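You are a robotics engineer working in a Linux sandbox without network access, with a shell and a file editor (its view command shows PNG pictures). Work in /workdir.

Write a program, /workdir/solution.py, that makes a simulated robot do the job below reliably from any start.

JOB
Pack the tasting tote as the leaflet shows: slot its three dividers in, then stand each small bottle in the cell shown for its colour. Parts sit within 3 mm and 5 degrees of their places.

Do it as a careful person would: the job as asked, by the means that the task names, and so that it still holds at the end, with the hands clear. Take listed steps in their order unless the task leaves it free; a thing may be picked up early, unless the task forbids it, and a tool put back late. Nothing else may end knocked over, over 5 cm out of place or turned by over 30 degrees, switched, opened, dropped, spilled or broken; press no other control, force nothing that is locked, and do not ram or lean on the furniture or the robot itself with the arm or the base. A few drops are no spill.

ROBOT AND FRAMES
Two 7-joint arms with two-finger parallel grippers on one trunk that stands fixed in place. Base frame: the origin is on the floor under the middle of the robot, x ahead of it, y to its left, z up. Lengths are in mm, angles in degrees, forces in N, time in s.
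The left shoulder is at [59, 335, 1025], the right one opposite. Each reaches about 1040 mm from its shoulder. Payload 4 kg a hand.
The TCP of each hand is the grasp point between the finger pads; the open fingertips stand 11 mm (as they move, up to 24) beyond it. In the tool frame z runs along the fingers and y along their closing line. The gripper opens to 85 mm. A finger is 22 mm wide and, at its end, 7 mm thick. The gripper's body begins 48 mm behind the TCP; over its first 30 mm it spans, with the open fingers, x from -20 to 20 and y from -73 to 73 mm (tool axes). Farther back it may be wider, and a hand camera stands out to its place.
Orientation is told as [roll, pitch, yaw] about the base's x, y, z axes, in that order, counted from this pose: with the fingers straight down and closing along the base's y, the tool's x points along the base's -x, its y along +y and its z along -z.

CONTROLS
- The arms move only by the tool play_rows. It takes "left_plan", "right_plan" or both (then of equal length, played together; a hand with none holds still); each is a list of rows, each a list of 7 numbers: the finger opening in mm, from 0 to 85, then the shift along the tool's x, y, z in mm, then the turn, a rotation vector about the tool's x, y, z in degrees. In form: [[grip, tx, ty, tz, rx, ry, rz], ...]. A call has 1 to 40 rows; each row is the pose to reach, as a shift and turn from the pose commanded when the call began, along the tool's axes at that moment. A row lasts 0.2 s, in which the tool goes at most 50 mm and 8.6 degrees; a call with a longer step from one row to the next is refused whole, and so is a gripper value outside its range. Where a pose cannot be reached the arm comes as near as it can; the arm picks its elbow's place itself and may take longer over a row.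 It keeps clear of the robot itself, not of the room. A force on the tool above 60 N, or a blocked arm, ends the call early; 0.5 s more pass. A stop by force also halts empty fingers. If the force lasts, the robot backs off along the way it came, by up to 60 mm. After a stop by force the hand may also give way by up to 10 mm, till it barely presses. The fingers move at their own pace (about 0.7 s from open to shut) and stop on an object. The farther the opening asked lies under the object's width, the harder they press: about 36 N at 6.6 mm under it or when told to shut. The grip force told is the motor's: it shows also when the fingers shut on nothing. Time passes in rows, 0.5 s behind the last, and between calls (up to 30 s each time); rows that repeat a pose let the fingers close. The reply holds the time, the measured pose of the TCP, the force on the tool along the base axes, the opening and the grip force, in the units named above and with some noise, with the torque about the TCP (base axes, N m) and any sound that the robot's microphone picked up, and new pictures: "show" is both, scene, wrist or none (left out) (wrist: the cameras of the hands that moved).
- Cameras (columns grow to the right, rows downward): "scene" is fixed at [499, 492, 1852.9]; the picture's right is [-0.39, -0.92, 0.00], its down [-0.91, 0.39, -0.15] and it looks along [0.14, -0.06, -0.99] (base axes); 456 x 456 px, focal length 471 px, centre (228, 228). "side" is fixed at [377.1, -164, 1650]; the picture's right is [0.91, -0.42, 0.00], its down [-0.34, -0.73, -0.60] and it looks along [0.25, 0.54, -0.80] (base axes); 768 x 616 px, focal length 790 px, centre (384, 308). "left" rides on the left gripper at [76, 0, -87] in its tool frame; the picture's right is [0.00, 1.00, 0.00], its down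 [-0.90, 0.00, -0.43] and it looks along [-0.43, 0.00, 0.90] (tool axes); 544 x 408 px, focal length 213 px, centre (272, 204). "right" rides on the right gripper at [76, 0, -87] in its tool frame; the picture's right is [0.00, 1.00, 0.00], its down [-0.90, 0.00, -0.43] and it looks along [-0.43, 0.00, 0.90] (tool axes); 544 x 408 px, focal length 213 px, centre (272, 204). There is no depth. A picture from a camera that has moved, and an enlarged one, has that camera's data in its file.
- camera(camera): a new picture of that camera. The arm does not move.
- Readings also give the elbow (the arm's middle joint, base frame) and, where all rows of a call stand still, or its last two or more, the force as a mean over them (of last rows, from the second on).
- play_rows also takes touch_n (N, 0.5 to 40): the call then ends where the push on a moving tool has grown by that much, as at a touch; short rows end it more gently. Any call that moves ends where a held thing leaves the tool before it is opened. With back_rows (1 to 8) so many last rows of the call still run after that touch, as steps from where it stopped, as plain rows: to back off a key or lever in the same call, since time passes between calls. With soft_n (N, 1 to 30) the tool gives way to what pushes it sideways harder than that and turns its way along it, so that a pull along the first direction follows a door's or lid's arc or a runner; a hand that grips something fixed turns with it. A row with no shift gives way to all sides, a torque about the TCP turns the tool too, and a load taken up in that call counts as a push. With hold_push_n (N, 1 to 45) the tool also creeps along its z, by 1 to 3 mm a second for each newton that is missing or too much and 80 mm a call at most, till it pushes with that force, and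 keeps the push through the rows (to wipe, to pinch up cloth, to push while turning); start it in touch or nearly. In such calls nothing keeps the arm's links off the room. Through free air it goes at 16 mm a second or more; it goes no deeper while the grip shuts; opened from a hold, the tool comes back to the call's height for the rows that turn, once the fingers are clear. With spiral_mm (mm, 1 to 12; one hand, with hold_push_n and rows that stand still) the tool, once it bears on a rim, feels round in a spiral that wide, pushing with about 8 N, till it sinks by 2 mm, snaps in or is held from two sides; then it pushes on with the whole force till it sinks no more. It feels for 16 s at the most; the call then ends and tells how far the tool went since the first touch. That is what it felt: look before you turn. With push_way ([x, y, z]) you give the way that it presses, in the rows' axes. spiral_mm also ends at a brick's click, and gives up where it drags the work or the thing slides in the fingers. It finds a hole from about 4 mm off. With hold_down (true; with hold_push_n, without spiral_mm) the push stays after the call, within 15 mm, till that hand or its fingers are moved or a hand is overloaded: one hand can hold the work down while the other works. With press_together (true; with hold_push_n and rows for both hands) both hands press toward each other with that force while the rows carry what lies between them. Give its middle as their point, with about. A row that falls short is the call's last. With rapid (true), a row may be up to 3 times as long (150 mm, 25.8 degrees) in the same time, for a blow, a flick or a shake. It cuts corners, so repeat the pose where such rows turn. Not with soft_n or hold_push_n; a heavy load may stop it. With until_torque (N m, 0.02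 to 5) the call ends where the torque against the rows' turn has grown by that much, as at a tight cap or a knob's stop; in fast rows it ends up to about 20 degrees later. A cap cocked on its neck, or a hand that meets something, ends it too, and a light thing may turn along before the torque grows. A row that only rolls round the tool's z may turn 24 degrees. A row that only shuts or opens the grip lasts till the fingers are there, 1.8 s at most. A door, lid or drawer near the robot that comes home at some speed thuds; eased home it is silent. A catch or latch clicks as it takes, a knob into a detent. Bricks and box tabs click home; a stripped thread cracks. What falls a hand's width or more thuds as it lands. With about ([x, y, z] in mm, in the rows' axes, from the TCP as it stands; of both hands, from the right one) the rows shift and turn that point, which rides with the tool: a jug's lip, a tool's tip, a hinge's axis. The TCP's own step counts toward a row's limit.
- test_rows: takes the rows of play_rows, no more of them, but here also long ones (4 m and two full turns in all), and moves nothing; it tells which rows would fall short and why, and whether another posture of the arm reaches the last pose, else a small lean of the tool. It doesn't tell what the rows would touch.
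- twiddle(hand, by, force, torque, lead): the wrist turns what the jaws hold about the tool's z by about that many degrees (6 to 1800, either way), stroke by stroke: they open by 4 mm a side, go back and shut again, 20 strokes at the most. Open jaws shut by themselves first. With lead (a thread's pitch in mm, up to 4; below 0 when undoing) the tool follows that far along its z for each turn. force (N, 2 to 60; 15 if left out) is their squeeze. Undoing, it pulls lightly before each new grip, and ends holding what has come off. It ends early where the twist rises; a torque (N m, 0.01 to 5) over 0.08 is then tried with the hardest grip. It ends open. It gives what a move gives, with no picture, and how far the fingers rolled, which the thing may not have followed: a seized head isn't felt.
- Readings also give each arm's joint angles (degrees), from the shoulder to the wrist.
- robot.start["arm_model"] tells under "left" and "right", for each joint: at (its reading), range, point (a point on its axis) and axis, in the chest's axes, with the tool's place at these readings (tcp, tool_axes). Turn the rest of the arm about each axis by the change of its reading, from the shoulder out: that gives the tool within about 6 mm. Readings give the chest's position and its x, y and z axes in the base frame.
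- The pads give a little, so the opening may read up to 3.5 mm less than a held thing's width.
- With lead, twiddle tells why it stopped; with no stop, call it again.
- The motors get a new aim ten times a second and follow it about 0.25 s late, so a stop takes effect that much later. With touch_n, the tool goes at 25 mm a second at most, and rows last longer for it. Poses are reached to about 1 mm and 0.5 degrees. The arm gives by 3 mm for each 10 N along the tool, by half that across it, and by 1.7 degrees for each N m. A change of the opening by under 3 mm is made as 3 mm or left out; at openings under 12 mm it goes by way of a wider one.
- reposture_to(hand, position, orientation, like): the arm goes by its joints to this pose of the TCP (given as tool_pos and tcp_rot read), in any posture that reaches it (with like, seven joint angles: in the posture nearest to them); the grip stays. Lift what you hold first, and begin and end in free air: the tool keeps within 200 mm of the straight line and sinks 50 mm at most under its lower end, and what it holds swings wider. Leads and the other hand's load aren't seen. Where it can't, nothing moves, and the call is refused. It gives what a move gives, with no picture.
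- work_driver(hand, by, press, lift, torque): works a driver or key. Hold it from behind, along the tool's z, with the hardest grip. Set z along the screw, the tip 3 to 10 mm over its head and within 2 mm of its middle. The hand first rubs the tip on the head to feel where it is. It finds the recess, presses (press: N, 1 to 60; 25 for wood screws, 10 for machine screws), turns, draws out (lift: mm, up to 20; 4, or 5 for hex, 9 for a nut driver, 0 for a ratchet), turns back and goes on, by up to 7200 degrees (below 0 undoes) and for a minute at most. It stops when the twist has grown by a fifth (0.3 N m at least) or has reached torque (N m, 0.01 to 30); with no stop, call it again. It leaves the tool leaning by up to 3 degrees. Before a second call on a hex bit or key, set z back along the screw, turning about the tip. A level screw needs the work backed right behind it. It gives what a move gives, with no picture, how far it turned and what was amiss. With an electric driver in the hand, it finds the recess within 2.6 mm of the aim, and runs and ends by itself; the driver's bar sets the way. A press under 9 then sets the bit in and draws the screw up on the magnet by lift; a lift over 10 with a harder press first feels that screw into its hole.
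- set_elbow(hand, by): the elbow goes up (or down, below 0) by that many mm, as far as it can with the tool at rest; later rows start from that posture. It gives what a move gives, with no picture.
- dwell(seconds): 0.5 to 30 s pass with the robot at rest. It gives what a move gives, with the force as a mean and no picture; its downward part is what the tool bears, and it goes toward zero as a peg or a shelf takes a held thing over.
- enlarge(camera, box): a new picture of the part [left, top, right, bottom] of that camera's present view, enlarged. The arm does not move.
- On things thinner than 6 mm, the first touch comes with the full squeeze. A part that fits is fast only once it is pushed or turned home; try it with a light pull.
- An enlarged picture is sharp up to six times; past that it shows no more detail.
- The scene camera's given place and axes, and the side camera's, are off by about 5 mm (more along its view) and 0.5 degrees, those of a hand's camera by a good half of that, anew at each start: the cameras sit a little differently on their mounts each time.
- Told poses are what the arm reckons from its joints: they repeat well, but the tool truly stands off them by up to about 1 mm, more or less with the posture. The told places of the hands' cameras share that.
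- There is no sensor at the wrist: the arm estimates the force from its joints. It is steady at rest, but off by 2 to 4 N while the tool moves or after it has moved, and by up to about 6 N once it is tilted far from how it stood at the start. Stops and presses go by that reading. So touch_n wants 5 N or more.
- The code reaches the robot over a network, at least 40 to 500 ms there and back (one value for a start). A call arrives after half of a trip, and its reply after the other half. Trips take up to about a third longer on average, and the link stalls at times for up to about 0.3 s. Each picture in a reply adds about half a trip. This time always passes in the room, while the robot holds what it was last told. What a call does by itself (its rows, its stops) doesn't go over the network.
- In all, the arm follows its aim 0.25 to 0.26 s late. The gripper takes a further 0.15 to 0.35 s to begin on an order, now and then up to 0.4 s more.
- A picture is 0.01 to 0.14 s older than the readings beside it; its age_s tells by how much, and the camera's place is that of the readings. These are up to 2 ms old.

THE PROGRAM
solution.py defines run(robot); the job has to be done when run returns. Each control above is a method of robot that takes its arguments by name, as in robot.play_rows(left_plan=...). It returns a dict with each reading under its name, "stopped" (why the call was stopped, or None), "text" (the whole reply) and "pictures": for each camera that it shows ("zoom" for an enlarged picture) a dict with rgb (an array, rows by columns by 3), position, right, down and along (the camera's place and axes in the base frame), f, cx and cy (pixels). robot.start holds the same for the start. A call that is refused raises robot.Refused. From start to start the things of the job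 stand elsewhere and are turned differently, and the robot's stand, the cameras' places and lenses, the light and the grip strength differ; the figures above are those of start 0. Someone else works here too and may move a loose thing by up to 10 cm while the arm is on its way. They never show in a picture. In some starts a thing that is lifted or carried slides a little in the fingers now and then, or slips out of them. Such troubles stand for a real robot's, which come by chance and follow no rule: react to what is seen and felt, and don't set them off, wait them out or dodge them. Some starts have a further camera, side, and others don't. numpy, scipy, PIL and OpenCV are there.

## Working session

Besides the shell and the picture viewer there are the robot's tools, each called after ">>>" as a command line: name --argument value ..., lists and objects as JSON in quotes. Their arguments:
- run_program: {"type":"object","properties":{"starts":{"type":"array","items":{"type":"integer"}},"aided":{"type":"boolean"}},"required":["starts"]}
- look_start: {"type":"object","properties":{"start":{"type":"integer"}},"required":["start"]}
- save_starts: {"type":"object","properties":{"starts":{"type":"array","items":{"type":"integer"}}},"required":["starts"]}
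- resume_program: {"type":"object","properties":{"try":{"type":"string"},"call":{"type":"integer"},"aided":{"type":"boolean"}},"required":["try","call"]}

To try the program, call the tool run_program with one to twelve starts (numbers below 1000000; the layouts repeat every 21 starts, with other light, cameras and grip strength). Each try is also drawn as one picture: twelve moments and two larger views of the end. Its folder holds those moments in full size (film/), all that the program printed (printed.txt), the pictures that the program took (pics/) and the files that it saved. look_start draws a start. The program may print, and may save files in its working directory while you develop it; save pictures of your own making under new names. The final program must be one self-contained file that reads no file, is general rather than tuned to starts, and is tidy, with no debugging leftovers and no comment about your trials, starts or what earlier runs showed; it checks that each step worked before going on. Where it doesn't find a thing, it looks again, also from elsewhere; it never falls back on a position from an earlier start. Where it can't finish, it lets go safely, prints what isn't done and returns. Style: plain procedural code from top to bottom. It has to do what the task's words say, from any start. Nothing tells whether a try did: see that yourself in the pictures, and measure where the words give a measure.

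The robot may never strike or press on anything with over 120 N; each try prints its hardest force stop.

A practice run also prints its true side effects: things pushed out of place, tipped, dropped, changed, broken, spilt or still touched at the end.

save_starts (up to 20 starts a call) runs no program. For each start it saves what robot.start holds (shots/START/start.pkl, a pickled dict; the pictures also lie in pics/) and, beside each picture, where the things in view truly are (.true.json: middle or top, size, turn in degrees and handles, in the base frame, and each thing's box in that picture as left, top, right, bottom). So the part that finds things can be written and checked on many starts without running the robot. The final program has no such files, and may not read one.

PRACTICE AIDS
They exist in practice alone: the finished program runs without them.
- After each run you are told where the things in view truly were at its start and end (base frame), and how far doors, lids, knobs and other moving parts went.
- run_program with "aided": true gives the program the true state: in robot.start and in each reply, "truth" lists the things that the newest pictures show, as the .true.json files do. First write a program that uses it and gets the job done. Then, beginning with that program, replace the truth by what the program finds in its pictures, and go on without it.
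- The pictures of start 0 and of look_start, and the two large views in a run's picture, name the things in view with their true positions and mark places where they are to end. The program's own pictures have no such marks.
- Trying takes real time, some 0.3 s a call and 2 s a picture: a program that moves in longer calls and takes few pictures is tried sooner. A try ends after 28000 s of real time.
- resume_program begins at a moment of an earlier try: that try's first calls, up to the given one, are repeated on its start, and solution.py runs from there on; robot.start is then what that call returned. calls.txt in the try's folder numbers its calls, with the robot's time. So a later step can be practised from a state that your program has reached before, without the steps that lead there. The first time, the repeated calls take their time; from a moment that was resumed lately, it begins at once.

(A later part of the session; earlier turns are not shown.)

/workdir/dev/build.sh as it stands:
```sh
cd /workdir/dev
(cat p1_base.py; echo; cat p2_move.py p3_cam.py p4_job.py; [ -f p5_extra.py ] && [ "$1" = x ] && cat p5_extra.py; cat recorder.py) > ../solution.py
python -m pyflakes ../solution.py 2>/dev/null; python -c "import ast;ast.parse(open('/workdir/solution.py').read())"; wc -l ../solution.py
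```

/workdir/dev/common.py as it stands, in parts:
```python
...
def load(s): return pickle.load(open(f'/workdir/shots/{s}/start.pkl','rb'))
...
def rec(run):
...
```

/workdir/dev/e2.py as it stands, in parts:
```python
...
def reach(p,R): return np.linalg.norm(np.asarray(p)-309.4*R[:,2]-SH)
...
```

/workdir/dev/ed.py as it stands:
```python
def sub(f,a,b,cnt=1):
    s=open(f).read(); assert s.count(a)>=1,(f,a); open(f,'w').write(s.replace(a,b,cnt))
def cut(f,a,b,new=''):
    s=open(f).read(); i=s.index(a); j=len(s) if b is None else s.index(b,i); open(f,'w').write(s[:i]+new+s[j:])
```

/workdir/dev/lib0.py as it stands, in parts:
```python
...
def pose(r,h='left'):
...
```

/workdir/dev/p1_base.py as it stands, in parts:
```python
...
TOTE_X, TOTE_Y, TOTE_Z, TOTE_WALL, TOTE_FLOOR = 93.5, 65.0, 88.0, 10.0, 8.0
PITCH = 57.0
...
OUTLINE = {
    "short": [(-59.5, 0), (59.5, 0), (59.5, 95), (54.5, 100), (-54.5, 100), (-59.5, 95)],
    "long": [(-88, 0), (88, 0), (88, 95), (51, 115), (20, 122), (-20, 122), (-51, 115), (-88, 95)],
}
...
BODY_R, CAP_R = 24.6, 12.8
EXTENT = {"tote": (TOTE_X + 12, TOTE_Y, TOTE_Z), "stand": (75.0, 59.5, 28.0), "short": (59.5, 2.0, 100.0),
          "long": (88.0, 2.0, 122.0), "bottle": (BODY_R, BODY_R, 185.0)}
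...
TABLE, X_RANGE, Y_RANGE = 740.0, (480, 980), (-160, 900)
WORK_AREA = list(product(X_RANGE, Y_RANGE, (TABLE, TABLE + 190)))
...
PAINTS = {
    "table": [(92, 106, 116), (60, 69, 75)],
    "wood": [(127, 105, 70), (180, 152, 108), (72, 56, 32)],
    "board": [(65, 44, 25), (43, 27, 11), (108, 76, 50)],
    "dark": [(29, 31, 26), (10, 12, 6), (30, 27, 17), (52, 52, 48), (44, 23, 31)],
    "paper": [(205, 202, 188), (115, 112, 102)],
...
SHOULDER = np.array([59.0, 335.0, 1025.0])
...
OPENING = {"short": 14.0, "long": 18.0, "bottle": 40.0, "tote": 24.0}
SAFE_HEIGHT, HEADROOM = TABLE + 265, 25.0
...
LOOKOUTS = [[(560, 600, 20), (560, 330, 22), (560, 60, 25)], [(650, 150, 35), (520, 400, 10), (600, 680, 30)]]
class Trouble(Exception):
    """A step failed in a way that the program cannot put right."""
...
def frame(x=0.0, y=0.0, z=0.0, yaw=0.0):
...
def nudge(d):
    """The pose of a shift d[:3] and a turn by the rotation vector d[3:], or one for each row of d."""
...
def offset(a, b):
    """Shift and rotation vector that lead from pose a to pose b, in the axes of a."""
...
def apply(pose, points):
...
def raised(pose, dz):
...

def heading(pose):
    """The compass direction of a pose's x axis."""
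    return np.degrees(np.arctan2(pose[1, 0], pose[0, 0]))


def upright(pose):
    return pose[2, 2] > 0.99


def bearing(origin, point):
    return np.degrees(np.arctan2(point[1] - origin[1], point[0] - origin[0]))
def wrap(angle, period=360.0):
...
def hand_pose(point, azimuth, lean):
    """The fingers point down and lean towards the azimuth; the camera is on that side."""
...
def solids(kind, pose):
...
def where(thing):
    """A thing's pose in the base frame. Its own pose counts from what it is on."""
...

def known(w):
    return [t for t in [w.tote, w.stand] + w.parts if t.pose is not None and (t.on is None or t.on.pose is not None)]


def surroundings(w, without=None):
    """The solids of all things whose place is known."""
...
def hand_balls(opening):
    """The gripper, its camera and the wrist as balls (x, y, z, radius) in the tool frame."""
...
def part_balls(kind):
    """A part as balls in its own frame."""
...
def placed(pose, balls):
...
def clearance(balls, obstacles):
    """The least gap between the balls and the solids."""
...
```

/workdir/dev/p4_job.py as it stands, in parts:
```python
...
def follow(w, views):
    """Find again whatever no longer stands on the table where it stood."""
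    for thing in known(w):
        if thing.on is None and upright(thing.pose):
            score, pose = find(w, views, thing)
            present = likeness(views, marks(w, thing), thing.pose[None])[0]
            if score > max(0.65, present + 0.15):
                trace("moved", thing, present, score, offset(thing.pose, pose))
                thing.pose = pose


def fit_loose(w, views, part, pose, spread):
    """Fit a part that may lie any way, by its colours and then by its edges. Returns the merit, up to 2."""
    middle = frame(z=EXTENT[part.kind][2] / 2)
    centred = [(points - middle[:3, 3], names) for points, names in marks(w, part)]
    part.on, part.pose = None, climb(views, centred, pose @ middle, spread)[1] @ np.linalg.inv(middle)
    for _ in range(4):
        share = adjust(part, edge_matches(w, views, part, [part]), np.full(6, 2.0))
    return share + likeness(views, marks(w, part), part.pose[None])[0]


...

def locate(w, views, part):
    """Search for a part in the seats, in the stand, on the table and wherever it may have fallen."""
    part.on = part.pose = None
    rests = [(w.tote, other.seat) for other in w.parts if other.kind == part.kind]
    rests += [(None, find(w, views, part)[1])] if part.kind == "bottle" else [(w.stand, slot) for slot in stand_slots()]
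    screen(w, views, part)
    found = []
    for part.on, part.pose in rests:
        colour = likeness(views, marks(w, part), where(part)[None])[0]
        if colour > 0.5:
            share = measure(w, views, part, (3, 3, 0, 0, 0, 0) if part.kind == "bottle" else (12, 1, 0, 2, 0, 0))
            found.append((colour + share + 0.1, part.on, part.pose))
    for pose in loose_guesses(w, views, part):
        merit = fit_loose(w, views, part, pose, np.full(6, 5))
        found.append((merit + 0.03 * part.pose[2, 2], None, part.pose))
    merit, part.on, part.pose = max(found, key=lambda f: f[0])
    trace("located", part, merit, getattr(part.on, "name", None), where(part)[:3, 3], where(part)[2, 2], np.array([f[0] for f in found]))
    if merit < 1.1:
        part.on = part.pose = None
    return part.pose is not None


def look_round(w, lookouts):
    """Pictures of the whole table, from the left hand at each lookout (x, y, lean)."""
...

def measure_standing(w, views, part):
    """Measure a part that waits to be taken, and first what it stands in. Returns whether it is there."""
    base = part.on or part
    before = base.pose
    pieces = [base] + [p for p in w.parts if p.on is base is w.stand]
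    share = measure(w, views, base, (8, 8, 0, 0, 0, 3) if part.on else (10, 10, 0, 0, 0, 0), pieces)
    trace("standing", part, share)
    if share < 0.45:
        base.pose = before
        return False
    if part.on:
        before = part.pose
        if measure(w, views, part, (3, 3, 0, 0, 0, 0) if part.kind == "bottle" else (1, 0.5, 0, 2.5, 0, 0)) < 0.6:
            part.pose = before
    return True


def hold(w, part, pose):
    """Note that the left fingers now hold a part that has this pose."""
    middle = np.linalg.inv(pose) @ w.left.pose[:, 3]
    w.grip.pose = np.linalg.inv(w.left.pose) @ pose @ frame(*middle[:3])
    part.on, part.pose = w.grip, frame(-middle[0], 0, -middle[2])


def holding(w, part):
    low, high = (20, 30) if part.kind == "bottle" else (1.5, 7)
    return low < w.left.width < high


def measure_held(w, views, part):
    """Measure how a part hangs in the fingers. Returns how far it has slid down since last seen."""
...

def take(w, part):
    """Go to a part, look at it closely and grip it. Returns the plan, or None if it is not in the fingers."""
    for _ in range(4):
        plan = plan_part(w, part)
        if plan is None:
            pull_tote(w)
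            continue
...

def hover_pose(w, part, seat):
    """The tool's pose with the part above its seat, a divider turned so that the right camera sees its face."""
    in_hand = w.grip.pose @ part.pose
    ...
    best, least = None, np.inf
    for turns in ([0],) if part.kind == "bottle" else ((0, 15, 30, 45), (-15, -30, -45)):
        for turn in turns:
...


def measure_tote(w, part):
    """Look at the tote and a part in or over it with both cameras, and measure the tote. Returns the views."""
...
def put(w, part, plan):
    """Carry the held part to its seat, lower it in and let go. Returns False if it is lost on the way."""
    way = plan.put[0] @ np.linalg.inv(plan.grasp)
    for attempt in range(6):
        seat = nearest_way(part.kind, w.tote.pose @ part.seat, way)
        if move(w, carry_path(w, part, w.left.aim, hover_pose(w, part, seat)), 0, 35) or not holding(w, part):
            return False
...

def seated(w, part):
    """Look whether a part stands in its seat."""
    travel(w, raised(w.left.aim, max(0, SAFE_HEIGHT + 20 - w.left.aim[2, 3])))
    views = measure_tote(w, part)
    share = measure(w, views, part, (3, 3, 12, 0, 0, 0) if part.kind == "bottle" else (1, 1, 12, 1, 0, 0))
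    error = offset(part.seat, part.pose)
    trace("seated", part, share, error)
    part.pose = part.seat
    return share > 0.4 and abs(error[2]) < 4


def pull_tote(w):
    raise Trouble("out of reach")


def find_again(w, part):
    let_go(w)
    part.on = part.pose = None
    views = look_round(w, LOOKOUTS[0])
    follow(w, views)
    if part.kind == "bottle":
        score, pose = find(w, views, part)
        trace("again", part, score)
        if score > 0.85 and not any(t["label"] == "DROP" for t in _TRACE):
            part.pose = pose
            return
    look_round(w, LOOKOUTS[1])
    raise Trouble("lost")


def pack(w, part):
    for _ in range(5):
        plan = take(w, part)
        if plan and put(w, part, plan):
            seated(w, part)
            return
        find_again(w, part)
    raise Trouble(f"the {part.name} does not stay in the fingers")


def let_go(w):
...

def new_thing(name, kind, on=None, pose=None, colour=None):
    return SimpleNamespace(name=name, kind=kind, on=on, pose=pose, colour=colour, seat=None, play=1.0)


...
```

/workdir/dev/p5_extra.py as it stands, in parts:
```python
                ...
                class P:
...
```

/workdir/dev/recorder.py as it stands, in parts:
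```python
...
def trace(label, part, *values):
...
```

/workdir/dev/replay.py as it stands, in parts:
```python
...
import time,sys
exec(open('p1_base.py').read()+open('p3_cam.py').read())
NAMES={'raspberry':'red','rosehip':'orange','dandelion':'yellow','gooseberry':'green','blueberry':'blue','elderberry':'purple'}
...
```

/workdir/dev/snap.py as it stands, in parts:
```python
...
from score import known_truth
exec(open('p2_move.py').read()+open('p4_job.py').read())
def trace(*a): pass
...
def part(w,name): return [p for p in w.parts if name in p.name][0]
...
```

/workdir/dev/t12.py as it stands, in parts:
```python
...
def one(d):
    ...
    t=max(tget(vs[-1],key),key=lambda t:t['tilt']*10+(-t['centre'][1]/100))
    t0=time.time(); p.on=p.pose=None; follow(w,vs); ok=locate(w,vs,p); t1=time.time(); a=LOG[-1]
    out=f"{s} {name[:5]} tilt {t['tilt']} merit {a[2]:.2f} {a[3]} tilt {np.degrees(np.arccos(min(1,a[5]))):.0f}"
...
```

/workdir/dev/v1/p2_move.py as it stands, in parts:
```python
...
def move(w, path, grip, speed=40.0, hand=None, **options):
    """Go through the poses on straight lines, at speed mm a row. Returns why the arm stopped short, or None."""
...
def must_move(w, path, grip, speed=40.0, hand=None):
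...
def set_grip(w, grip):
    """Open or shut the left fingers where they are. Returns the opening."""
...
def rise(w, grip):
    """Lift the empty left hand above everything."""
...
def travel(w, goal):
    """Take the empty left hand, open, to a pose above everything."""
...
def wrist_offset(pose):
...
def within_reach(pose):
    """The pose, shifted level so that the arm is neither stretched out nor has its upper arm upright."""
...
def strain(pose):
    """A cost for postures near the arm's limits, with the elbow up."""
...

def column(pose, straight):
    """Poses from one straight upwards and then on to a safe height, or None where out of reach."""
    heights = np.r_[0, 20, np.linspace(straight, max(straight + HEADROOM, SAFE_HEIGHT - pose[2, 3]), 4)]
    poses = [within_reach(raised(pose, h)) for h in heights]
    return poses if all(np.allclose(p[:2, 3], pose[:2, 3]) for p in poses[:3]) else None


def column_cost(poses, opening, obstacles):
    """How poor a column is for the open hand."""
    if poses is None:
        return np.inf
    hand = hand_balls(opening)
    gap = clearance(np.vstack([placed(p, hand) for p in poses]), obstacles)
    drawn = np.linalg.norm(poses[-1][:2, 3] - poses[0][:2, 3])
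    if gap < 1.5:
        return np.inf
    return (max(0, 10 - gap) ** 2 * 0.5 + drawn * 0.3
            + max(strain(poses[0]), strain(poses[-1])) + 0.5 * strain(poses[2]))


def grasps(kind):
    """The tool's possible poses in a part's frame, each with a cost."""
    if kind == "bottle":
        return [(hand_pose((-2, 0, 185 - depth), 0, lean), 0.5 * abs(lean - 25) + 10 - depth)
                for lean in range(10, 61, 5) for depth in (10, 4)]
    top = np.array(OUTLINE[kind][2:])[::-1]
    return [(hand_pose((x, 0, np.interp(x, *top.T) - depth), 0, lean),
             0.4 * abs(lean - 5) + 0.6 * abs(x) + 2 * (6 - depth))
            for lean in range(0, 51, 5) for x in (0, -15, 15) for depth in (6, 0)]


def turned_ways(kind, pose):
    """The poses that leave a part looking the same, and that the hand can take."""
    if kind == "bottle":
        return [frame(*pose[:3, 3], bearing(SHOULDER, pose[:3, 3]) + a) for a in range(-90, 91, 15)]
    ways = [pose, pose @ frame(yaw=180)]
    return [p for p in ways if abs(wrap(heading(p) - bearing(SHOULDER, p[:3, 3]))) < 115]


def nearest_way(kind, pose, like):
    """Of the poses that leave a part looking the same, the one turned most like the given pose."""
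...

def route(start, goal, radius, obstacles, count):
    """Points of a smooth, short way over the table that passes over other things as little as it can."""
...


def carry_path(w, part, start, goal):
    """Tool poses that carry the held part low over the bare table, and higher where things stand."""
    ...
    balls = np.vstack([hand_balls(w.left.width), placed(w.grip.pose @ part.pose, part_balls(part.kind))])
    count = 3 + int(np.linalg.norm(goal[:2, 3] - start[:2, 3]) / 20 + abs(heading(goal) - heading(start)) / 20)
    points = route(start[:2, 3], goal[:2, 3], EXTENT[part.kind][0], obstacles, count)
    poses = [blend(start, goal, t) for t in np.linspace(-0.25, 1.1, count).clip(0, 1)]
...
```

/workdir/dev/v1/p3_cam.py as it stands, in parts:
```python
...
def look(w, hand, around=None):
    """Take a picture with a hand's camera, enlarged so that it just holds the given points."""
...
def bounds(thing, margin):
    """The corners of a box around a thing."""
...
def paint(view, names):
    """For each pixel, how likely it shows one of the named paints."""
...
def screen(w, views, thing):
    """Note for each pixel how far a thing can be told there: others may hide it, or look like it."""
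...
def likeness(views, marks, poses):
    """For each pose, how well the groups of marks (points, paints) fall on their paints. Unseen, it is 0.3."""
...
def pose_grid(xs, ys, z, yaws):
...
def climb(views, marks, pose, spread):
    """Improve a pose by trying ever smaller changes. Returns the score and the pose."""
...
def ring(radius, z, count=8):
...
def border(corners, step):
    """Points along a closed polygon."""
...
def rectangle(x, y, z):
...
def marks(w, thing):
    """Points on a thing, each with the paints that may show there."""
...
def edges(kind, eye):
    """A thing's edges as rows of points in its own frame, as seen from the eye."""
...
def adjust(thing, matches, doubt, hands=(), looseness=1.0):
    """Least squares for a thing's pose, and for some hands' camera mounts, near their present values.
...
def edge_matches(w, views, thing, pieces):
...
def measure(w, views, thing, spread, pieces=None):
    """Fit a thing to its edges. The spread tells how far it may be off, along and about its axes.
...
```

View /workdir/dev/m.png

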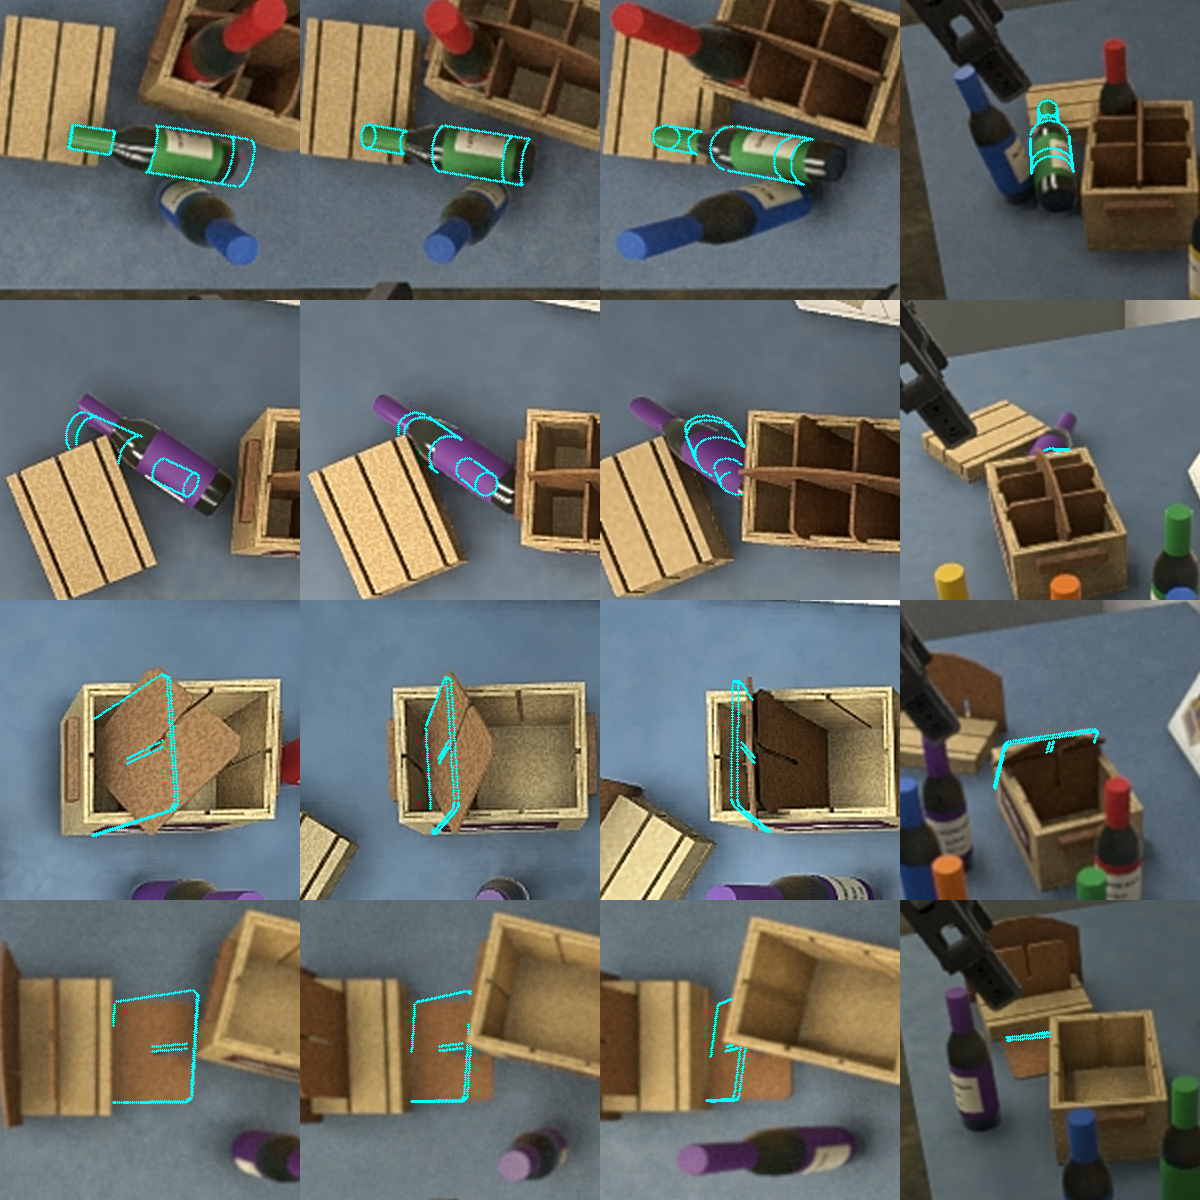

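```bash
cd /workdir/dev; cat > /tmp/e.py <<'EOF'
from ed import *
cut('p4_job.py','def fit_loose','def locate','''def loose_marks(w, part):
    """Marks for a part that may lie any way, counted from a spot that shows its paint, and that spot's pose."""
    groups = marks(w, part)
    anchor = groups[0][0].mean(0)
    if part.kind == "bottle":
        groups[1:] = [(np.vstack([ring(9, 130, 4), ring(16, 110, 4), ring(18, 9)]), ["dark"]),
                      (np.vstack([ring(20, 32), ring(20, 88)]), [part.colour, "paper"]),
                      (ring(24, 170), [name for name in PAINTS if name != part.colour])]
    return [(points - anchor, names) for points, names in groups], frame(*anchor)


def loose_guesses(w, views, part):
    """Rough poses for a part that may lie any way: it is turned about the spots that show its paint."""
    groups, anchor = loose_marks(w, part)
    poses = np.vstack([pose_grid(np.arange(*X_RANGE, 10), np.arange(*Y_RANGE, 10), TABLE + z, [0])
                       for z in range(3, 200, 10)])
    poses = poses[np.argsort(likeness(views, [(ring(5, 0, 3), groups[0][1])], poses))[-1200:]].repeat(100, 0)
    poses[:, :3, :3] = Rotation.random(len(poses), np.random.default_rng(0)).as_matrix()
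    heights = poses[:, 2, :3] @ (part_balls(part.kind)[:, :3] - anchor[:3, 3]).T + poses[:, 2, 3:]
    poses = poses[heights.min(1) > TABLE - 10]
    poses = poses[np.argsort(likeness(views, groups, poses))[-16:]]
    found = sorted((climb(views, groups, pose, np.full(6, 10)) for pose in poses), key=lambda f: -f[0])
    turns = [0] if part.kind == "bottle" else [0, 90, 180, 270]
    return [pose @ nudge([0, 0, 0, 0, turn, 0]) @ np.linalg.inv(anchor) for _, pose in found[:3] for turn in turns]


def fit_loose(w, views, part, pose):
    """Fit a part that may lie any way, by its colours and then by its edges. Returns a merit of up to 2."""
    groups, anchor = loose_marks(w, part)
    part.on, part.pose = None, climb(views, groups, pose @ anchor, np.full(6, 5))[1] @ np.linalg.inv(anchor)
    for _ in range(4):
        share = adjust(part, edge_matches(w, views, part, [part]), np.full(6, 2.0))
    return share + likeness(views, groups, (part.pose @ anchor)[None])[0]


''')
sub('p4_job.py','fit_loose(w, views, part, pose, np.full(6, 5))','fit_loose(w, views, part, pose)')
EOF
PYTHONPATH=. python /tmp/e.py; python t12.py 16,18 | sort; NV=7 python t12.py 16,18 | sort | grep -v "tilt 0 m"
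```

```text
46 short tilt 0 merit 1.43 None tilt 3 err 7  6.1s []
47 short tilt 90 merit 1.18 None tilt 96 err 19  6.1s []
48 short tilt 90 merit 1.50 None tilt 101 err 8  5.3s []
53 short tilt 26 merit 1.41 None tilt 28 err 1  5.5s []
54 short tilt 112 merit 1.53 None tilt 111 err 3  5.9s []
56 short tilt 11 merit 1.52 None tilt 11 err 4  5.8s []
61 purpl tilt 0 merit 1.73 None tilt 0 err 1  4.6s []
62 green tilt 0 merit 1.79 None tilt 0 err 1  4.9s []
63 yello tilt 0 merit 1.81 tote tilt 0 err 2  4.3s []
67 purpl tilt 90 merit 1.55 None tilt 91 err 2  4.4s []
68 yello tilt 90 merit 1.57 None tilt 91 err 1  4.3s ['orange bottle']
69 long  tilt 38 merit 1.52 None tilt 38 err 1  4.8s []
42 short tilt 54 merit 1.30 None tilt 54 err 1  8.4s []
44 short tilt 102 merit 1.44 None tilt 104 err 1  8.5s []
45 long  tilt 112 merit 1.63 None tilt 113 err 2  8.3s []
47 short tilt 90 merit 1.24 None tilt 84 err 14  8.7s []
48 short tilt 90 merit 1.53 None tilt 97 err 5  8.3s []
50 long  tilt 26 merit 1.53 None tilt 27 err 2  8.9s ['yellow bottle']
51 long  tilt 90 merit 1.12 None tilt 85 err 848  8.4s []
53 short tilt 26 merit 1.38 None tilt 29 err 3  8.8s []
54 short tilt 112 merit 1.50 None tilt 112 err 3  8.9s []
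56 short tilt 11 merit 1.45 None tilt 11 err 4  8.7s []
59 green tilt 83 merit 1.39 None tilt 88 err 3  7.6s ['blue bottle']
67 purpl tilt 90 merit 1.59 None tilt 91 err 2  8.8s []
68 yello tilt 90 merit 1.57 None tilt 90 err 1  7.3s ['orange bottle']
69 long  tilt 38 merit 1.47 None tilt 39 err 3  8.8s []
```

```bash
cd /workdir/dev; cat > /tmp/e.py <<'EOF'
from ed import *
sub('p1_base.py','''def heading(pose):''','''def withdrawn(pose, distance):
    """The tool's pose, shifted upwards as steeply as the plane between its pads allows."""
    up = np.array([0, 0, 1.0]) - pose[2, 1] * pose[:3, 1]
    return frame(*(distance * up / max(np.linalg.norm(up), 1e-6))) @ pose


def heading(pose):''')
sub('p1_base.py','''def upright(pose):
    return pose[2, 2] > 0.99


''','')
sub('p1_base.py','''def known(w):''','''def fallen(thing):
    """Whether a thing is neither in a slot, seat or hand nor upright on the table."""
    return thing.on is None and (thing.kind in OUTLINE or thing.pose[2, 2] < 0.99)


def known(w):''')
cut('p2_move.py','def column(','def route(','''def column(pose, straight):
    """Poses from one straight upwards and then on to a safe height, or None where out of reach."""
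    if abs(wrap(heading(pose) - bearing(SHOULDER, pose[:3, 3]))) > 115 or abs(pose[2, 1]) > 0.85:
        return None
    poses = [withdrawn(pose, distance) for distance in (0, 20, straight)]
    if not all(np.allclose(within_reach(p), p) for p in poses):
        return None
    heights = np.linspace(0, max(HEADROOM, SAFE_HEIGHT - poses[2][2, 3]), 4)
    return poses + [within_reach(raised(poses[2], h)) for h in heights[1:]]


def column_cost(poses, opening, obstacles):
    """How poor a column is for the open hand."""
    if poses is None:
        return np.inf
    hand = hand_balls(opening)
    balls = np.vstack([placed(p, hand) for p in poses])
    gap = min(clearance(balls, obstacles), (balls[:, 2] - balls[:, 3]).min() - TABLE)
    drawn = np.linalg.norm(poses[-1][:2, 3] - poses[2][:2, 3])
    if gap < 1.5:
        return np.inf
    return (max(0, 10 - gap) ** 2 * 0.5 + drawn * 0.3 + 30 * abs(poses[0][2, 1])
            + max(strain(poses[0]), strain(poses[-1])) + 0.5 * strain(poses[2]))


def grasps(part):
    """The tool's possible poses in a part's frame, each with a cost. A fallen part is offered more."""
    if part.kind == "bottle":
        leans, backs = (range(-75, 76, 10), (0, 8)) if fallen(part) else (range(10, 61, 5), [0])
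        return [(hand_pose((-2, 0, 185 - depth), 0, lean) @ frame(z=-back), 0.5 * abs(lean - 25) + 10 - depth + back)
                for lean in leans for depth in (10, 4) for back in backs]
    top = np.array(OUTLINE[part.kind][2:])[::-1]
    leans, xs, depths = range(0, 51, 5), (0, -15, 15), (6, 0)
    if fallen(part):
        leans, xs, depths = range(-50, 51, 10), np.linspace(top[0, 0] + 13, top[-1, 0] - 13, 9), (6, 0, -10)
    return [(hand_pose((x, 0, np.interp(x, *top.T) - depth), 0, lean),
             0.4 * abs(lean - 5) + 0.6 * abs(x) + 2 * (6 - depth)) for lean in leans for x in xs for depth in depths]


def nearest_way(kind, pose, like):
    """Of the poses that leave a part looking the same, the one turned most like the given pose."""
    turn = heading(np.linalg.inv(pose) @ like)
    return pose @ frame(yaw=turn if kind == "bottle" else turn - wrap(turn, 180))


def entry_height(kind):
    """How far above its seat a part hangs just clear of what it goes into."""
    return {"short": TOTE_Z - TOTE_FLOOR, "long": EXTENT["short"][2], "bottle": EXTENT["long"][2]}[kind] + 8


def best_column(kind, places, grasp, straight, obstacles):
    """The cheapest column over one of the places, with the part turned any way that looks the same: (cost, poses)."""
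    columns = [column(place @ frame(yaw=turn) @ grasp, straight)
               for place in places for turn in range(0, 360, 15 if kind == "bottle" else 180)]
    costs = [column_cost(poses, OPENING[kind], obstacles) for poses in columns]
    return min(costs), columns[int(np.argmin(costs))]


def free_spots(near, obstacles):
    """A few poses on the bare table, with room around them."""
    spots = [frame(x, y, TABLE) for x in range(X_RANGE[0] + 60, 760, 50) for y in range(0, 750, 50)]
    room = np.array([min(clearance(placed(spot, part_balls("bottle")), obstacles), 70) for spot in spots])
    distances = np.linalg.norm([spot[:2, 3] - near[:2, 3] for spot in spots], axis=1)
    return [spots[k] for k in np.argsort(distances - 12 * room)[:6]]


def plan_part(w, part):
    """Choose one grasp that serves both for taking the part and for setting it in. None if none does.

    A fallen bottle is first stood up on the table."""
    obstacles = surroundings(w, without=part)
    places, entry = [w.tote.pose @ part.seat], entry_height(part.kind)
    lift = entry if part.on is w.tote or fallen(part) else 40
    if part.kind == "bottle" and fallen(part):
        places, entry = free_spots(part.pose, obstacles), 40
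    best, least = None, np.inf
    for grasp, cost in sorted(grasps(part), key=lambda g: g[1]):
        if cost >= least:
            break
        take_cost, take = best_column(part.kind, [where(part)], grasp, lift, obstacles)
        if cost + take_cost < least:
            put_cost, put = best_column(part.kind, places, grasp, entry, obstacles)
            if cost + take_cost + put_cost < least:
                best, least = SimpleNamespace(grasp=grasp, take=take, put=put, lift=lift), cost + take_cost + put_cost
    return best


''')
sub('p4_job.py','if thing.on is None and upright(thing.pose):','if thing.on is None and not fallen(thing):')
EOF
PYTHONPATH=. python /tmp/e.py
cat > t15.py <<'EOF'
from snap import *
for f in sorted(glob.glob('/tmp/w[0-9]*.pkl')):
    w,idx=pickle.load(open(f,'rb')); p=w.parts[idx]
    if p.pose is None or not fallen(p): continue
    t0=time.time(); plan=plan_part(w,p)
    print(f[6:8],p.name,round(np.degrees(np.arccos(p.pose[2,2]))),f'{time.time()-t0:.1f}s',end=' ')
    if plan is None: print(None); continue
    g=plan.grasp; T=plan.take[0]; P=plan.put[0]; obs=surroundings(w,without=p)
    print('grasp',g[:3,3].round(),round(np.degrees(np.arctan2(g[0,2],-g[2,2]))),'take',T[:3,3].round(),round(heading(T)),T[:3,2].round(2),'put',P[:3,3].round(),round(heading(P)),P[:3,2].round(2),'gap',round(clearance(np.vstack([placed(q,hand_balls(OPENING[p.kind])) for q in plan.take]),obs),1),round(strain(T)),round(strain(P)))
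EOF
python t15.py; python - <<'EOF'
from common import *
L=rec(17)
for i,e in enumerate(L):
    if 90<i<106 and e['name']=='play_rows': print(i,e['tag'],e['r'].get('left_contact_force'),e['r'].get('left_moment'),e['r']['left_grip_force'])
print(L[0]['r']['arm_model']['left'])
EOF
```

```text
42 short divider 54 0.2s grasp [ 12.   0. 110.] 50 take [781. 394. 875.] -5 [ 0.15  0.63 -0.76] put [750. 354. 858.] 2 [ 0.77  0.02 -0.64] gap 7.1 0 6
44 short divider 104 0.0s None
45 long divider 113 1.2s None
46 short divider 3 0.0s grasp [ 0.  0. 94.] 10 take [694. 336. 844.] -3 [ 0.12 -0.01 -0.99] put [694. 335. 842.] -3 [ 0.17 -0.01 -0.98] gap 21.9 0 0
47 short divider 84 0.0s None
48 short divider 97 0.0s None
50 long divider 27 0.5s grasp [ 19.   0. 132.] 10 take [716. 322. 857.] -1 [ 0.15  0.45 -0.88] put [736. 272. 880.] 3 [ 0.17  0.01 -0.98] gap 3.4 0 0
51 long divider 85 0.0s None
53 short divider 29 0.6s None
54 short divider 112 0.0s None
56 short divider 11 0.1s grasp [ 0.  0. 94.] 10 take [688. 388. 837.] 41 [ 0.26 -0.02 -0.97] put [702. 372. 842.] 87 [ 0.01  0.17 -0.98] gap 19.2 1 3
59 green bottle 88 0.3s None
67 purple bottle 91 0.1s None
68 yellow bottle 90 0.3s None
69 long divider 39 0.7s grasp [-56.   0. 106.] -10 take [645. 492. 822.] -7 [-0.03  0.64 -0.77] put [696. 317. 854.] 77 [-0.04 -0.17 -0.98] gap 1.6 0 2
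92 move<must_move<take<pack<run [-0.7, -2.1, -0.8] [0.31, 0.0, 0.22] 0.2
93 move<take<pack<run<run [-0.4, -2.6, -1.7] [0.14, -0.09, 0.22] 0.0
94 set_grip<take<pack<run<run [-0.7, -3.0, -2.2] [0.21, -0.18, 0.22] 35.7
95 move<take<pack<run<run [-0.3, -2.1, -4.8] [0.13, -0.06, 0.1] 35.6
98 move<put<pack<run<run [-1.7, -2.3, -5.0] [0.21, -0.28, 0.07] 35.5
101 move<put<pack<run<run [-1.3, -3.1, -4.3] [0.51, -0.19, 0.2] 36.3
102 move<put<pack<run<run [-0.4, -1.9, 1.5] [0.29, 0.07, 0.03] 35.8
103 set_grip<put<pack<run<run [0.3, -1.9, -0.6] [0.35, -0.05, 0.14] 0.1
104 move<must_move<put<pack<run [0.7, -1.3, -0.3] [0.15, 0.01, 0.03] 0.1
105 move<must_move<rise<travel<seated [0.1, -1.3, -0.7] [0.15, 0.12, 0.1] 0.0
{'at': [-8.82, 27.63, 35.84, 74.07, -15.87, 83.22, -136.62], 'range': [[-175.0, 175.0], [-126.0, 126.0], [-175.0, 175.0], [2.0, 145.0], [-175.0, 175.0], [-117.0, 117.0], [-175.0, 175.0]], 'point': [[60.0, 330.0, -128.4], [59.2, 335.3, 0.0], [154.6, 356.6, 186.4], [255.1, 366.9, 371.0], [409.6, 504.4, 344.6], [486.2, 576.5, 332.1], [486.3, 576.4, 164.6]], 'axis': [[0.0, 0.0, -1.0], [-0.1534, 0.9882, 0.0], [0.4583, 0.0711, 0.8859], [-0.6369, 0.7215, 0.2716], [0.7219, 0.6818, -0.1185], [-0.6866, 0.727, 0.0001], [-0.0004, -0.0002, -1.0]], 'slides': [False, False, False, False, False, False, False], 'tcp': [486.2, 576.3, 22.6], 'tool_axes': [[-1.0, 0.0003, 0.0004], [0.0003, 1.0, -0.0002], [-0.0004, -0.0002, -1.0]]}
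```

```bash
cd /workdir/dev; cat > t16.py <<'EOF'
from snap import *
for s in (59,67,68,53):
    w,idx=pickle.load(open(f'/tmp/w{s}.pkl','rb')); p=w.parts[idx]; obs=surroundings(w,without=p)
    print(s,apply(p.pose,(0,0,175)).round(),p.pose[:3,2].round(2),p.pose[:3,:3].round(2).tolist() if s==53 else [q[:2,3] for q in free_spots(p.pose,obs)])
    if s==53: continue
    for g,c in grasps(p)[1::4]:
        out=[]
        for turn in range(0,360,15):
            T=p.pose@frame(yaw=turn)@g
            if abs(T[2,1])<0.14:
                col=column(T,40); B=placed(T,hand_balls(40))
                out.append((round(heading(T)),round(T[2,2],2),round(np.linalg.norm(wrist_offset(T))),col is not None,round(clearance(B,obs)),round((B[:,2]-B[:,3]).min()-TABLE)))
        print(round(np.degrees(np.arctan2(g[0,2],-g[2,2]))),[o for o in out if o[1]<0.3][:2],round(best_column('bottle',free_spots(p.pose,obs),g,40,obs)[0],1))
EOF
python t16.py | sed 's/np.float64//g'
```

```text
59 [658. 544. 780.] [0.17 0.98 0.04] [array([540., 300.]), array([540., 250.]), array([590., 200.]), array([540., 200.]), array([540., 550.]), array([590., 150.])]
-75 [(-99, (-0.98), 683, False, -7, 21)] 2.6
-65 [(-99, (-0.92), 711, False, -7, 21)] 2.5
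-55 [(-98, (-0.84), 740, False, -8, 20)] 2.5
-45 [(-98, (-0.73), 768, False, -7, 21)] 2.2
-35 [(-97, (-0.61), 795, False, -7, 21)] 1.9
-25 [(-96, (-0.46), 819, False, -6, 17)] 1.2
-15 [(-108, (0.22), 885, False, -28, -86), (-94, (-0.3), 841, False, -10, -1)] 0.0
-5 [(-135, (0.05), 874, False, -23, -69), (-85, (-0.13), 860, False, -14, -20)] 0.0
5 [(95, (-0.13), 859, False, -9, -49), (45, (0.05), 875, False, -24, -41)] 0.0
15 [(86, (-0.3), 840, False, -1, -27), (72, (0.22), 887, False, -28, -81)] 0.0
25 [(84, (-0.46), 819, False, -2, -4)] 0.2
35 [(83, (-0.61), 795, False, -3, 20)] 1.8
45 [(82, (-0.73), 768, False, -3, 25)] 1.8
55 [(82, (-0.84), 740, False, -4, 24)] 1.6
65 [(81, (-0.92), 712, True, -3, 25)] 2.6
75 [(81, (-0.98), 683, True, -3, 25)] 2.9
67 [791. 625. 763.] [ 0.55  0.83 -0.01] [array([540., 500.]), array([540., 450.]), array([540., 400.]), array([540., 350.]), array([540., 300.]), array([540., 550.])]
-75 [(-123, (-0.96), 865, False, 3, 3)] 2.5
-65 [(-123, (-0.9), 908, False, 3, 3)] 2.4
-55 [(-122, (-0.81), 949, False, 3, 3)] 2.3
-45 [(-122, (-0.7), 986, False, 3, 3)] 2.1
-35 [(-121, (-0.57), 1019, False, 3, 4)] 1.9
-25 [(-119, (-0.41), 1048, False, 3, -6)] 1.0
-15 [(-131, (0.27), 1107, False, 3, -110), (-116, (-0.25), 1071, False, 3, -24)] 0.1
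-5 [(-143, (0.1), 1101, False, 4, -92), (-100, (-0.08), 1089, False, 4, -44)] 0.1
5 [(80, (-0.08), 1089, False, 5, -73), (37, (0.1), 1102, False, 4, -65)] 0.1
15 [(64, (-0.25), 1071, False, 4, -51), (49, (0.27), 1108, False, 3, -114)] 0.1
25 [(61, (-0.41), 1048, False, 3, -28)] 1.2
35 [(59, (-0.57), 1019, False, 3, -4)] 1.9
45 [(58, (-0.7), 986, False, 3, 7)] 1.8
55 [(58, (-0.81), 949, False, 3, 7)] 2.7
65 [(57, (-0.9), 908, False, 3, 7)] 3.0
75 [(57, (-0.96), 865, False, 3, 7)] 3.1
68 [853. 354. 764.] [0.17 0.99 0.  ] [array([740.,  50.]), array([690.,  50.]), array([740.,   0.]), array([690.,   0.]), array([740., 100.]), array([690., 100.])]
-75 [(-99, (-0.96), 838, False, 45, 4)] 3.3
-65 [(-98, (-0.9), 852, False, 50, 3)] 3.4
-55 [(-97, (-0.82), 867, False, 54, 3)] 3.5
-45 [(-96, (-0.71), 883, False, 56, 3)] 3.9
-35 [(-94, (-0.57), 898, False, 56, 4)] 4.3
-25 [(-91, (-0.42), 914, False, 57, -4)] 4.5
-15 [(-84, (-0.26), 928, False, 58, -22), (-116, (0.26), 962, False, 57, -107)] 7.7
-5 [(-59, (-0.09), 942, False, 58, -41), (-141, (0.09), 953, False, 58, -89)] 9.7
5 [(39, (0.09), 954, False, 57, -62), (121, (-0.09), 941, False, 58, -70)] 1.1
15 [(64, (0.26), 964, False, 57, -109), (96, (-0.26), 928, False, 58, -48)] 0.1
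25 [(89, (-0.42), 914, False, 57, -25)] 0.1
35 [(86, (-0.57), 898, False, 57, -2)] 0.2
45 [(84, (-0.71), 883, False, 56, 7)] 1.5
55 [(83, (-0.82), 867, False, 54, 7)] 1.5
65 [(82, (-0.9), 852, False, 51, 7)] 0.3
75 [(81, (-0.96), 838, False, 46, 8)] 0.9
53 [680. 439. 896.] [ 0.06 -0.48  0.87] [[0.99, -0.1, 0.06], [0.12, 0.87, -0.48], [-0.01, 0.49, 0.87]]
```

```bash
cd /workdir/dev; cat > /tmp/e.py <<'EOF'
from ed import *
cut('p2_move.py','def grasps(','def nearest_way(','''def grasps(part):
    """The tool's possible poses in a part's frame, as (cost, pose, opening). A fallen part is offered more."""
    opening = OPENING[part.kind]
    if part.kind == "bottle" and fallen(part):
        return [(0.2 * abs(abs(lean) - 60) + back, hand_pose((0, 0, z), 0, lean) @ frame(z=-back), width)
                for z, width in ((85, 64), (50, 64), (170, opening)) for back in (3, 13)
                for lean in range(-135, 136, 15) if abs(lean) >= 30]
    if part.kind == "bottle":
        return [(0.5 * abs(lean - 25) + 10 - depth, hand_pose((-2, 0, 185 - depth), 0, lean), opening)
                for lean in range(10, 61, 5) for depth in (10, 4)]
    top = np.array(OUTLINE[part.kind][2:])[::-1]
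    leans, xs, depths = range(0, 51, 5), (0, -15, 15), (6, 0)
    if fallen(part):
        leans, xs, depths = range(-50, 51, 10), np.linspace(top[0, 0] + 13, top[-1, 0] - 13, 9), (6, 0, -10)
    return [(0.4 * abs(lean - 5) + 0.6 * abs(x) + 2 * (6 - depth),
             hand_pose((x, 0, np.interp(x, *top.T) - depth), 0, lean), opening)
            for lean in leans for x in xs for depth in depths]


''')
cut('p2_move.py','def best_column(','def route(','''def best_column(kind, places, grasp, opening, straight, obstacles):
    """The cheapest column over one of the places, with the part turned any way that looks the same: (cost, poses)."""
    columns = [column(place @ frame(yaw=turn) @ grasp, straight)
               for place in places for turn in range(0, 360, 15 if kind == "bottle" else 180)]
    costs = [column_cost(poses, opening, obstacles) for poses in columns]
    return min(costs), columns[int(np.argmin(costs))]


def free_spots(w, part, lying):
    """A few poses for a bottle on the bare table, with room around it."""
    spots = [frame(x, y, TABLE) for x in range(X_RANGE[0] + 60, 760, 50) for y in range(0, 750, 50)]
    if lying:
        spots = [spot @ frame(40, 0, BODY_R, turn) @ nudge([-90, 0, 0, 0, 90, 0])
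                 for spot in spots for turn in range(90, 271, 45)]
    obstacles = surroundings(w, without=part)
    room = np.array([min(clearance(placed(spot, part_balls("bottle")), obstacles), 70) for spot in spots])
    distances = np.linalg.norm([spot[:2, 3] - where(part)[:2, 3] for spot in spots], axis=1)
    return [spots[k] for k in np.argsort(distances - 12 * room)[:8]]


def plan_move(w, part, places, entry):
    """Choose one grasp that serves both for taking the part and for setting it in one of the places."""
    obstacles = surroundings(w, without=part)
    around = surroundings(w) if fallen(part) else obstacles
    lift = entry_height(part.kind) if part.on is w.tote or fallen(part) and part.kind != "bottle" else 40
    best, least = None, np.inf
    for cost, grasp, opening in sorted(grasps(part), key=lambda g: g[0]):
        if cost >= least:
            break
        take_cost, take = best_column(part.kind, [where(part)], grasp, opening, lift, around)
        if cost + take_cost < least:
            put_cost, put = best_column(part.kind, places, grasp, opening, entry, obstacles)
            if cost + take_cost + put_cost < least:
                least = cost + take_cost + put_cost
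                best = SimpleNamespace(grasp=grasp, opening=opening, take=take, lift=lift,
                                       goal=put[0] @ np.linalg.inv(grasp))
    return best


def plan_part(w, part):
    """Plan a part's way to its seat, or None. A bottle that cannot go there directly goes to a better spot."""
    plan = None
    if part.kind != "bottle" or not fallen(part):
        plan = plan_move(w, part, [w.tote.pose @ part.seat], entry_height(part.kind))
    if part.kind == "bottle":
        for lying in (False, True):
            plan = plan or plan_move(w, part, free_spots(w, part, lying), 40)
    return plan


''')
sub('p2_move.py','''    count = 3 + int(np.linalg.norm(goal[:2, 3] - start[:2, 3]) / 20 + abs(heading(goal) - heading(start)) / 20)
''','''    turn = max(np.linalg.norm(offset(start, goal)[3:]), abs(heading(goal) - heading(start)))
    count = 3 + int(np.linalg.norm(goal[:2, 3] - start[:2, 3]) / 20 + turn / 20)
''')
cut('p4_job.py','def measure_standing','def hold(','''def measure_standing(w, views, part):
    """Measure a part that waits to be taken, and first what it stands in. Returns whether it is there."""
    if fallen(part):
        share = measure(w, views, part, (2, 2, 2, 1, 1, 1))
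        trace("standing", part, share)
        return share > 0.3
    base = part.on or part
    before = base.pose
    pieces = [base] + [p for p in w.parts if p.on is base is w.stand]
    share = measure(w, views, base, (8, 8, 0, 0, 0, 3) if part.on else (10, 10, 0, 0, 0, 0), pieces)
    trace("standing", part, share)
    if share < 0.45:
        base.pose = before
        return False
    if part.on:
        before = part.pose
        if measure(w, views, part, (3, 3, 0, 0, 0, 0) if part.kind == "bottle" else (1, 0.5, 0, 2.5, 0, 0)) < 0.6:
            part.pose = before
    return True


''')
sub('p4_job.py','(20, 30) if part.kind','(20, 53) if part.kind')
cut('p4_job.py','def take(','def hover_pose','''def approach(w, part):
    """Take the left hand above a part, and look whether anything has been moved. Returns the plan."""
    for _ in range(4):
        plan = plan_part(w, part)
        if plan is None and part.kind != "bottle" and not fallen(part):
            pull_tote(w)
        elif plan is None:
            break
        else:
            travel(w, plan.take[-1])
            planned = where(part)
            views = [look(w, w.left), look(w, w.right, WORK_AREA)]
            follow(w, views)
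            if np.linalg.norm(where(part)[:3, 3] - planned[:3, 3]) < 12:
                return (plan_part(w, part) or plan) if measure_standing(w, views[:1], part) else None
    raise Trouble(f"there is no way to take the {part.name} and set it in")


def take(w, part, plan):
    """Look closely at a part, grip it and lift it. Returns whether it hangs well in the fingers."""
    way = plan.take[0] @ np.linalg.inv(plan.grasp)
    must_move(w, plan.take[:1:-1], plan.opening if plan.lift > 40 else max(plan.opening, 36))
    if not measure_standing(w, [look(w, w.left, bounds(part.on or part, 20))], part):
        return False
    way = nearest_way(part.kind, where(part), way)
    if part.on is w.stand:
        top = apply(way, plan.grasp[:3, 3])
        way = frame(*top, heading(way)) @ frame(*-plan.grasp[:3, 3])
    goal = way @ plan.grasp
    must_move(w, [withdrawn(goal, 40)], plan.opening)
    if move(w, [goal], plan.opening, 5, touch_n=9) and w.left.pose[2, 3] > goal[2, 3] + 4:
        trace("descent blocked", part)
        return False
    set_grip(w, 0)
    if not holding(w, part):
        trace("no grip", part)
        set_grip(w, plan.opening)
        return False
    hold(w, part, way)
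    if move(w, [withdrawn(w.left.aim, plan.lift - 10)], 0, 10) or not holding(w, part):
        return False
    return measure_held(w, [look(w, hand, bounds(part, 20)) for hand in (w.left, w.right)], part) < 12


def set_down(w, part, plan):
    """Carry the held bottle to just above the spot that is planned for it on the table."""
    for height in (HEADROOM + 10, HEADROOM):
        above = within_reach(raised(plan.goal, height) @ np.linalg.inv(w.grip.pose @ part.pose))
        if move(w, carry_path(w, part, w.left.aim, above), 0, 25) or not holding(w, part):
            return
        measure_held(w, [look(w, hand, bounds(part, 20)) for hand in (w.left, w.right)], part)


''')
sub('p4_job.py','''def hover_pose(w, part, seat):
    """The tool's pose with the part above its seat, a divider turned so that the right camera sees its face."""''','''def hover_pose(w, part, seat, showing):
    """The tool's pose with the part above its seat. Showing, a divider turns its face to the right camera."""''')
sub('p4_job.py','''for turns in ([0],) if part.kind == "bottle" else ((0, 15, 30, 45), (-15, -30, -45)):''','''for turns in ((0, 15, 30, 45), (-15, -30, -45)) if showing and part.kind != "bottle" else ([0],):''')
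sub('p4_job.py','''    way = plan.put[0] @ np.linalg.inv(plan.grasp)
    for attempt''','''    way = plan.goal
    for attempt''')
sub('p4_job.py','hover_pose(w, part, seat)), 0, 35)','hover_pose(w, part, seat, attempt % 2)), 0, 35)')
cut('p4_job.py','def seated(','def new_thing','''def seated(w, part):
    """Look whether a part stands well in its seat."""
    travel(w, raised(w.left.aim, max(0, SAFE_HEIGHT + 20 - w.left.aim[2, 3])))
    views = measure_tote(w, part)
    share = measure(w, views, part, (3, 3, 12, 0, 0, 0) if part.kind == "bottle" else (1, 1, 12, 1, 0, 0))
    error = offset(part.seat, part.pose)
    trace("seated", part, share, error)
    if share < 0.4 or error[2] > 2.5 or np.linalg.norm(error[:2]) > 2.6:
        return False
    part.pose = part.seat
    return True


def pull_tote(w):
    """Take the tote by its wall and draw it a little nearer."""
    rim = [frame(x, s * (TOTE_Y - TOTE_WALL / 2), TOTE_Z) for x in (-PITCH, 0, PITCH) for s in (-1, 1)]
    rim += [frame(s * (TOTE_X - TOTE_WALL / 2), y * PITCH, TOTE_Z, 90) for y in (-0.5, 0.5) for s in (-1, 1)]
    cost, poses = best_column("tote", [w.tote.pose @ place for place in rim], hand_pose((0, 0, -2), 0, 10),
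                              OPENING["tote"], 40, surroundings(w))
    outline = np.insert(apply(w.tote.pose, border(rectangle(TOTE_X, TOTE_Y, 20), 12)), 3, 0, axis=1)
    others = [s for t in known(w) if t.on is None and t is not w.tote for s in solids(t.kind, t.pose)]
    towards = bearing(w.tote.pose[:3, 3], SHOULDER)
    shifts = [frame(*frame(yaw=towards + turn)[:2, 0] * 30) for turn in (0, -25, 25, -50, 50)]
    shifts = [shift for shift in shifts if clearance(placed(shift, outline), others) > 3]
    if cost == np.inf or not shifts:
        raise Trouble("the tote stands too far away and cannot be drawn nearer")
    travel(w, poses[-1])
    must_move(w, poses[:1:-1], OPENING["tote"])
    if not move(w, poses[:1], OPENING["tote"], 5, touch_n=9) and abs(set_grip(w, 0) - TOTE_WALL) < 4:
        move(w, [shifts[0] @ w.left.aim], 0, 5, touch_n=20)
        w.tote.pose = frame(*(w.left.pose - poses[0])[:2, 3]) @ w.tote.pose
    set_grip(w, OPENING["tote"])
    rise(w, OPENING["tote"])
    measure_tote(w, w.tote)


def let_go(w):
    """Set down what the left hand holds, and lift the hand clear."""
    if any(part.on is w.grip and holding(w, part) for part in w.parts):
        move(w, [raised(w.left.aim, TABLE + 25 - w.left.aim[2, 3])], 0, 5, touch_n=7)
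        set_grip(w, w.left.width + 14)
    rise(w, w.left.width)


def find_again(w, part):
    """Look round for a part, and for whatever else has been pushed or knocked over."""
    part.on = part.pose = None
    views = []
    for lookouts, least in zip(LOOKOUTS, (1.55, 1.2)):
        views += look_round(w, lookouts)
        follow(w, views)
        if locate(w, views, part, least):
            break
    else:
        raise Trouble(f"the {part.name} is lost")
    for other in w.parts:
        screen(w, views, other)
        if other.on is None and likeness(views, marks(w, other), other.pose[None])[0] < 0.55:
            locate(w, views, other, 1.2)


def pack(w, part):
    """Bring one part to its seat, starting afresh whenever a step fails."""
    for _ in range(7):
        if part.pose is not None:
            plan = approach(w, part)
            if plan and take(w, part, plan):
                if np.linalg.norm(offset(w.tote.pose @ part.seat, plan.goal)[:3]) > 50:
                    set_down(w, part, plan)
                elif put(w, part, plan) and seated(w, part):
                    return
        let_go(w)
        find_again(w, part)
        if part.on is w.tote and np.linalg.norm(offset(part.seat, part.pose)[:3]) < 10:
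            travel(w, hand_pose(apply(where(part), (0, 0, 0)) * (1, 1, 0) + (-90, 0, SAFE_HEIGHT), 0, 25))
            if seated(w, part):
                return
    raise Trouble(f"the {part.name} does not stay in the fingers or in its seat")


''')
sub('p4_job.py','def locate(w, views, part):','def locate(w, views, part, least):')
sub('p4_job.py','if merit < 1.1:','if merit < least:')
sub('t12.py','locate(w,vs,p)','locate(w,vs,p,1.2)')
sub('t15.py',"P=plan.put[0]","P=plan.goal@g")
sub('t15.py',"hand_balls(OPENING[p.kind])","hand_balls(plan.opening)")
EOF
PYTHONPATH=. python /tmp/e.py; python t15.py | grep -v None; sh build.sh
```

```text
42 short divider 54 0.2s grasp [ 23.   0. 110.] 50 take [790. 399. 869.] -5 [ 0.15  0.63 -0.76] put [762. 355. 858.] 2 [ 0.77  0.02 -0.64] gap 1.9 0 7
46 short divider 3 0.1s grasp [ 0.  0. 94.] 10 take [694. 336. 844.] -3 [ 0.12 -0.01 -0.99] put [694. 335. 842.] -3 [ 0.17 -0.01 -0.98] gap 21.9 0 0
50 long divider 27 0.5s grasp [ 19.   0. 132.] 10 take [716. 322. 857.] -1 [ 0.15  0.45 -0.88] put [736. 272. 880.] 3 [ 0.17  0.01 -0.98] gap 3.4 0 0
56 short divider 11 0.2s grasp [ 0.  0. 94.] 10 take [688. 388. 837.] 41 [ 0.26 -0.02 -0.97] put [702. 372. 842.] 87 [ 0.01  0.17 -0.98] gap 19.2 1 3
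59 green bottle 88 2.6s grasp [-9.  0. 94.] 45 take [640. 465. 785.] 56 [ 0.21 -0.73 -0.65] put [531. 550. 834.] 0 [ 0.71  0.   -0.71] gap 11.7 1 1
67 purple bottle 91 1.7s grasp [-13.   0.  53.] 75 take [722. 525. 776.] 53 [ 0.03 -0.34 -0.94] put [578. 503. 793.] -15 [ 0.93 -0.25 -0.26] gap 16.3 3 2
68 yellow bottle 90 1.4s grasp [-13.   0. 173.] 75 take [847. 353. 775.] 73 [ 0.37 -0.33 -0.87] put [729. 694. 913.] 30 [ 0.84  0.48 -0.26] gap 5.4 2 0
69 long divider 39 0.7s grasp [-56.   0. 106.] -10 take [645. 492. 822.] -7 [-0.03  0.64 -0.77] put [696. 317. 854.] 77 [-0.04 -0.17 -0.98] gap 1.6 0 2
1382 ../solution.py
```

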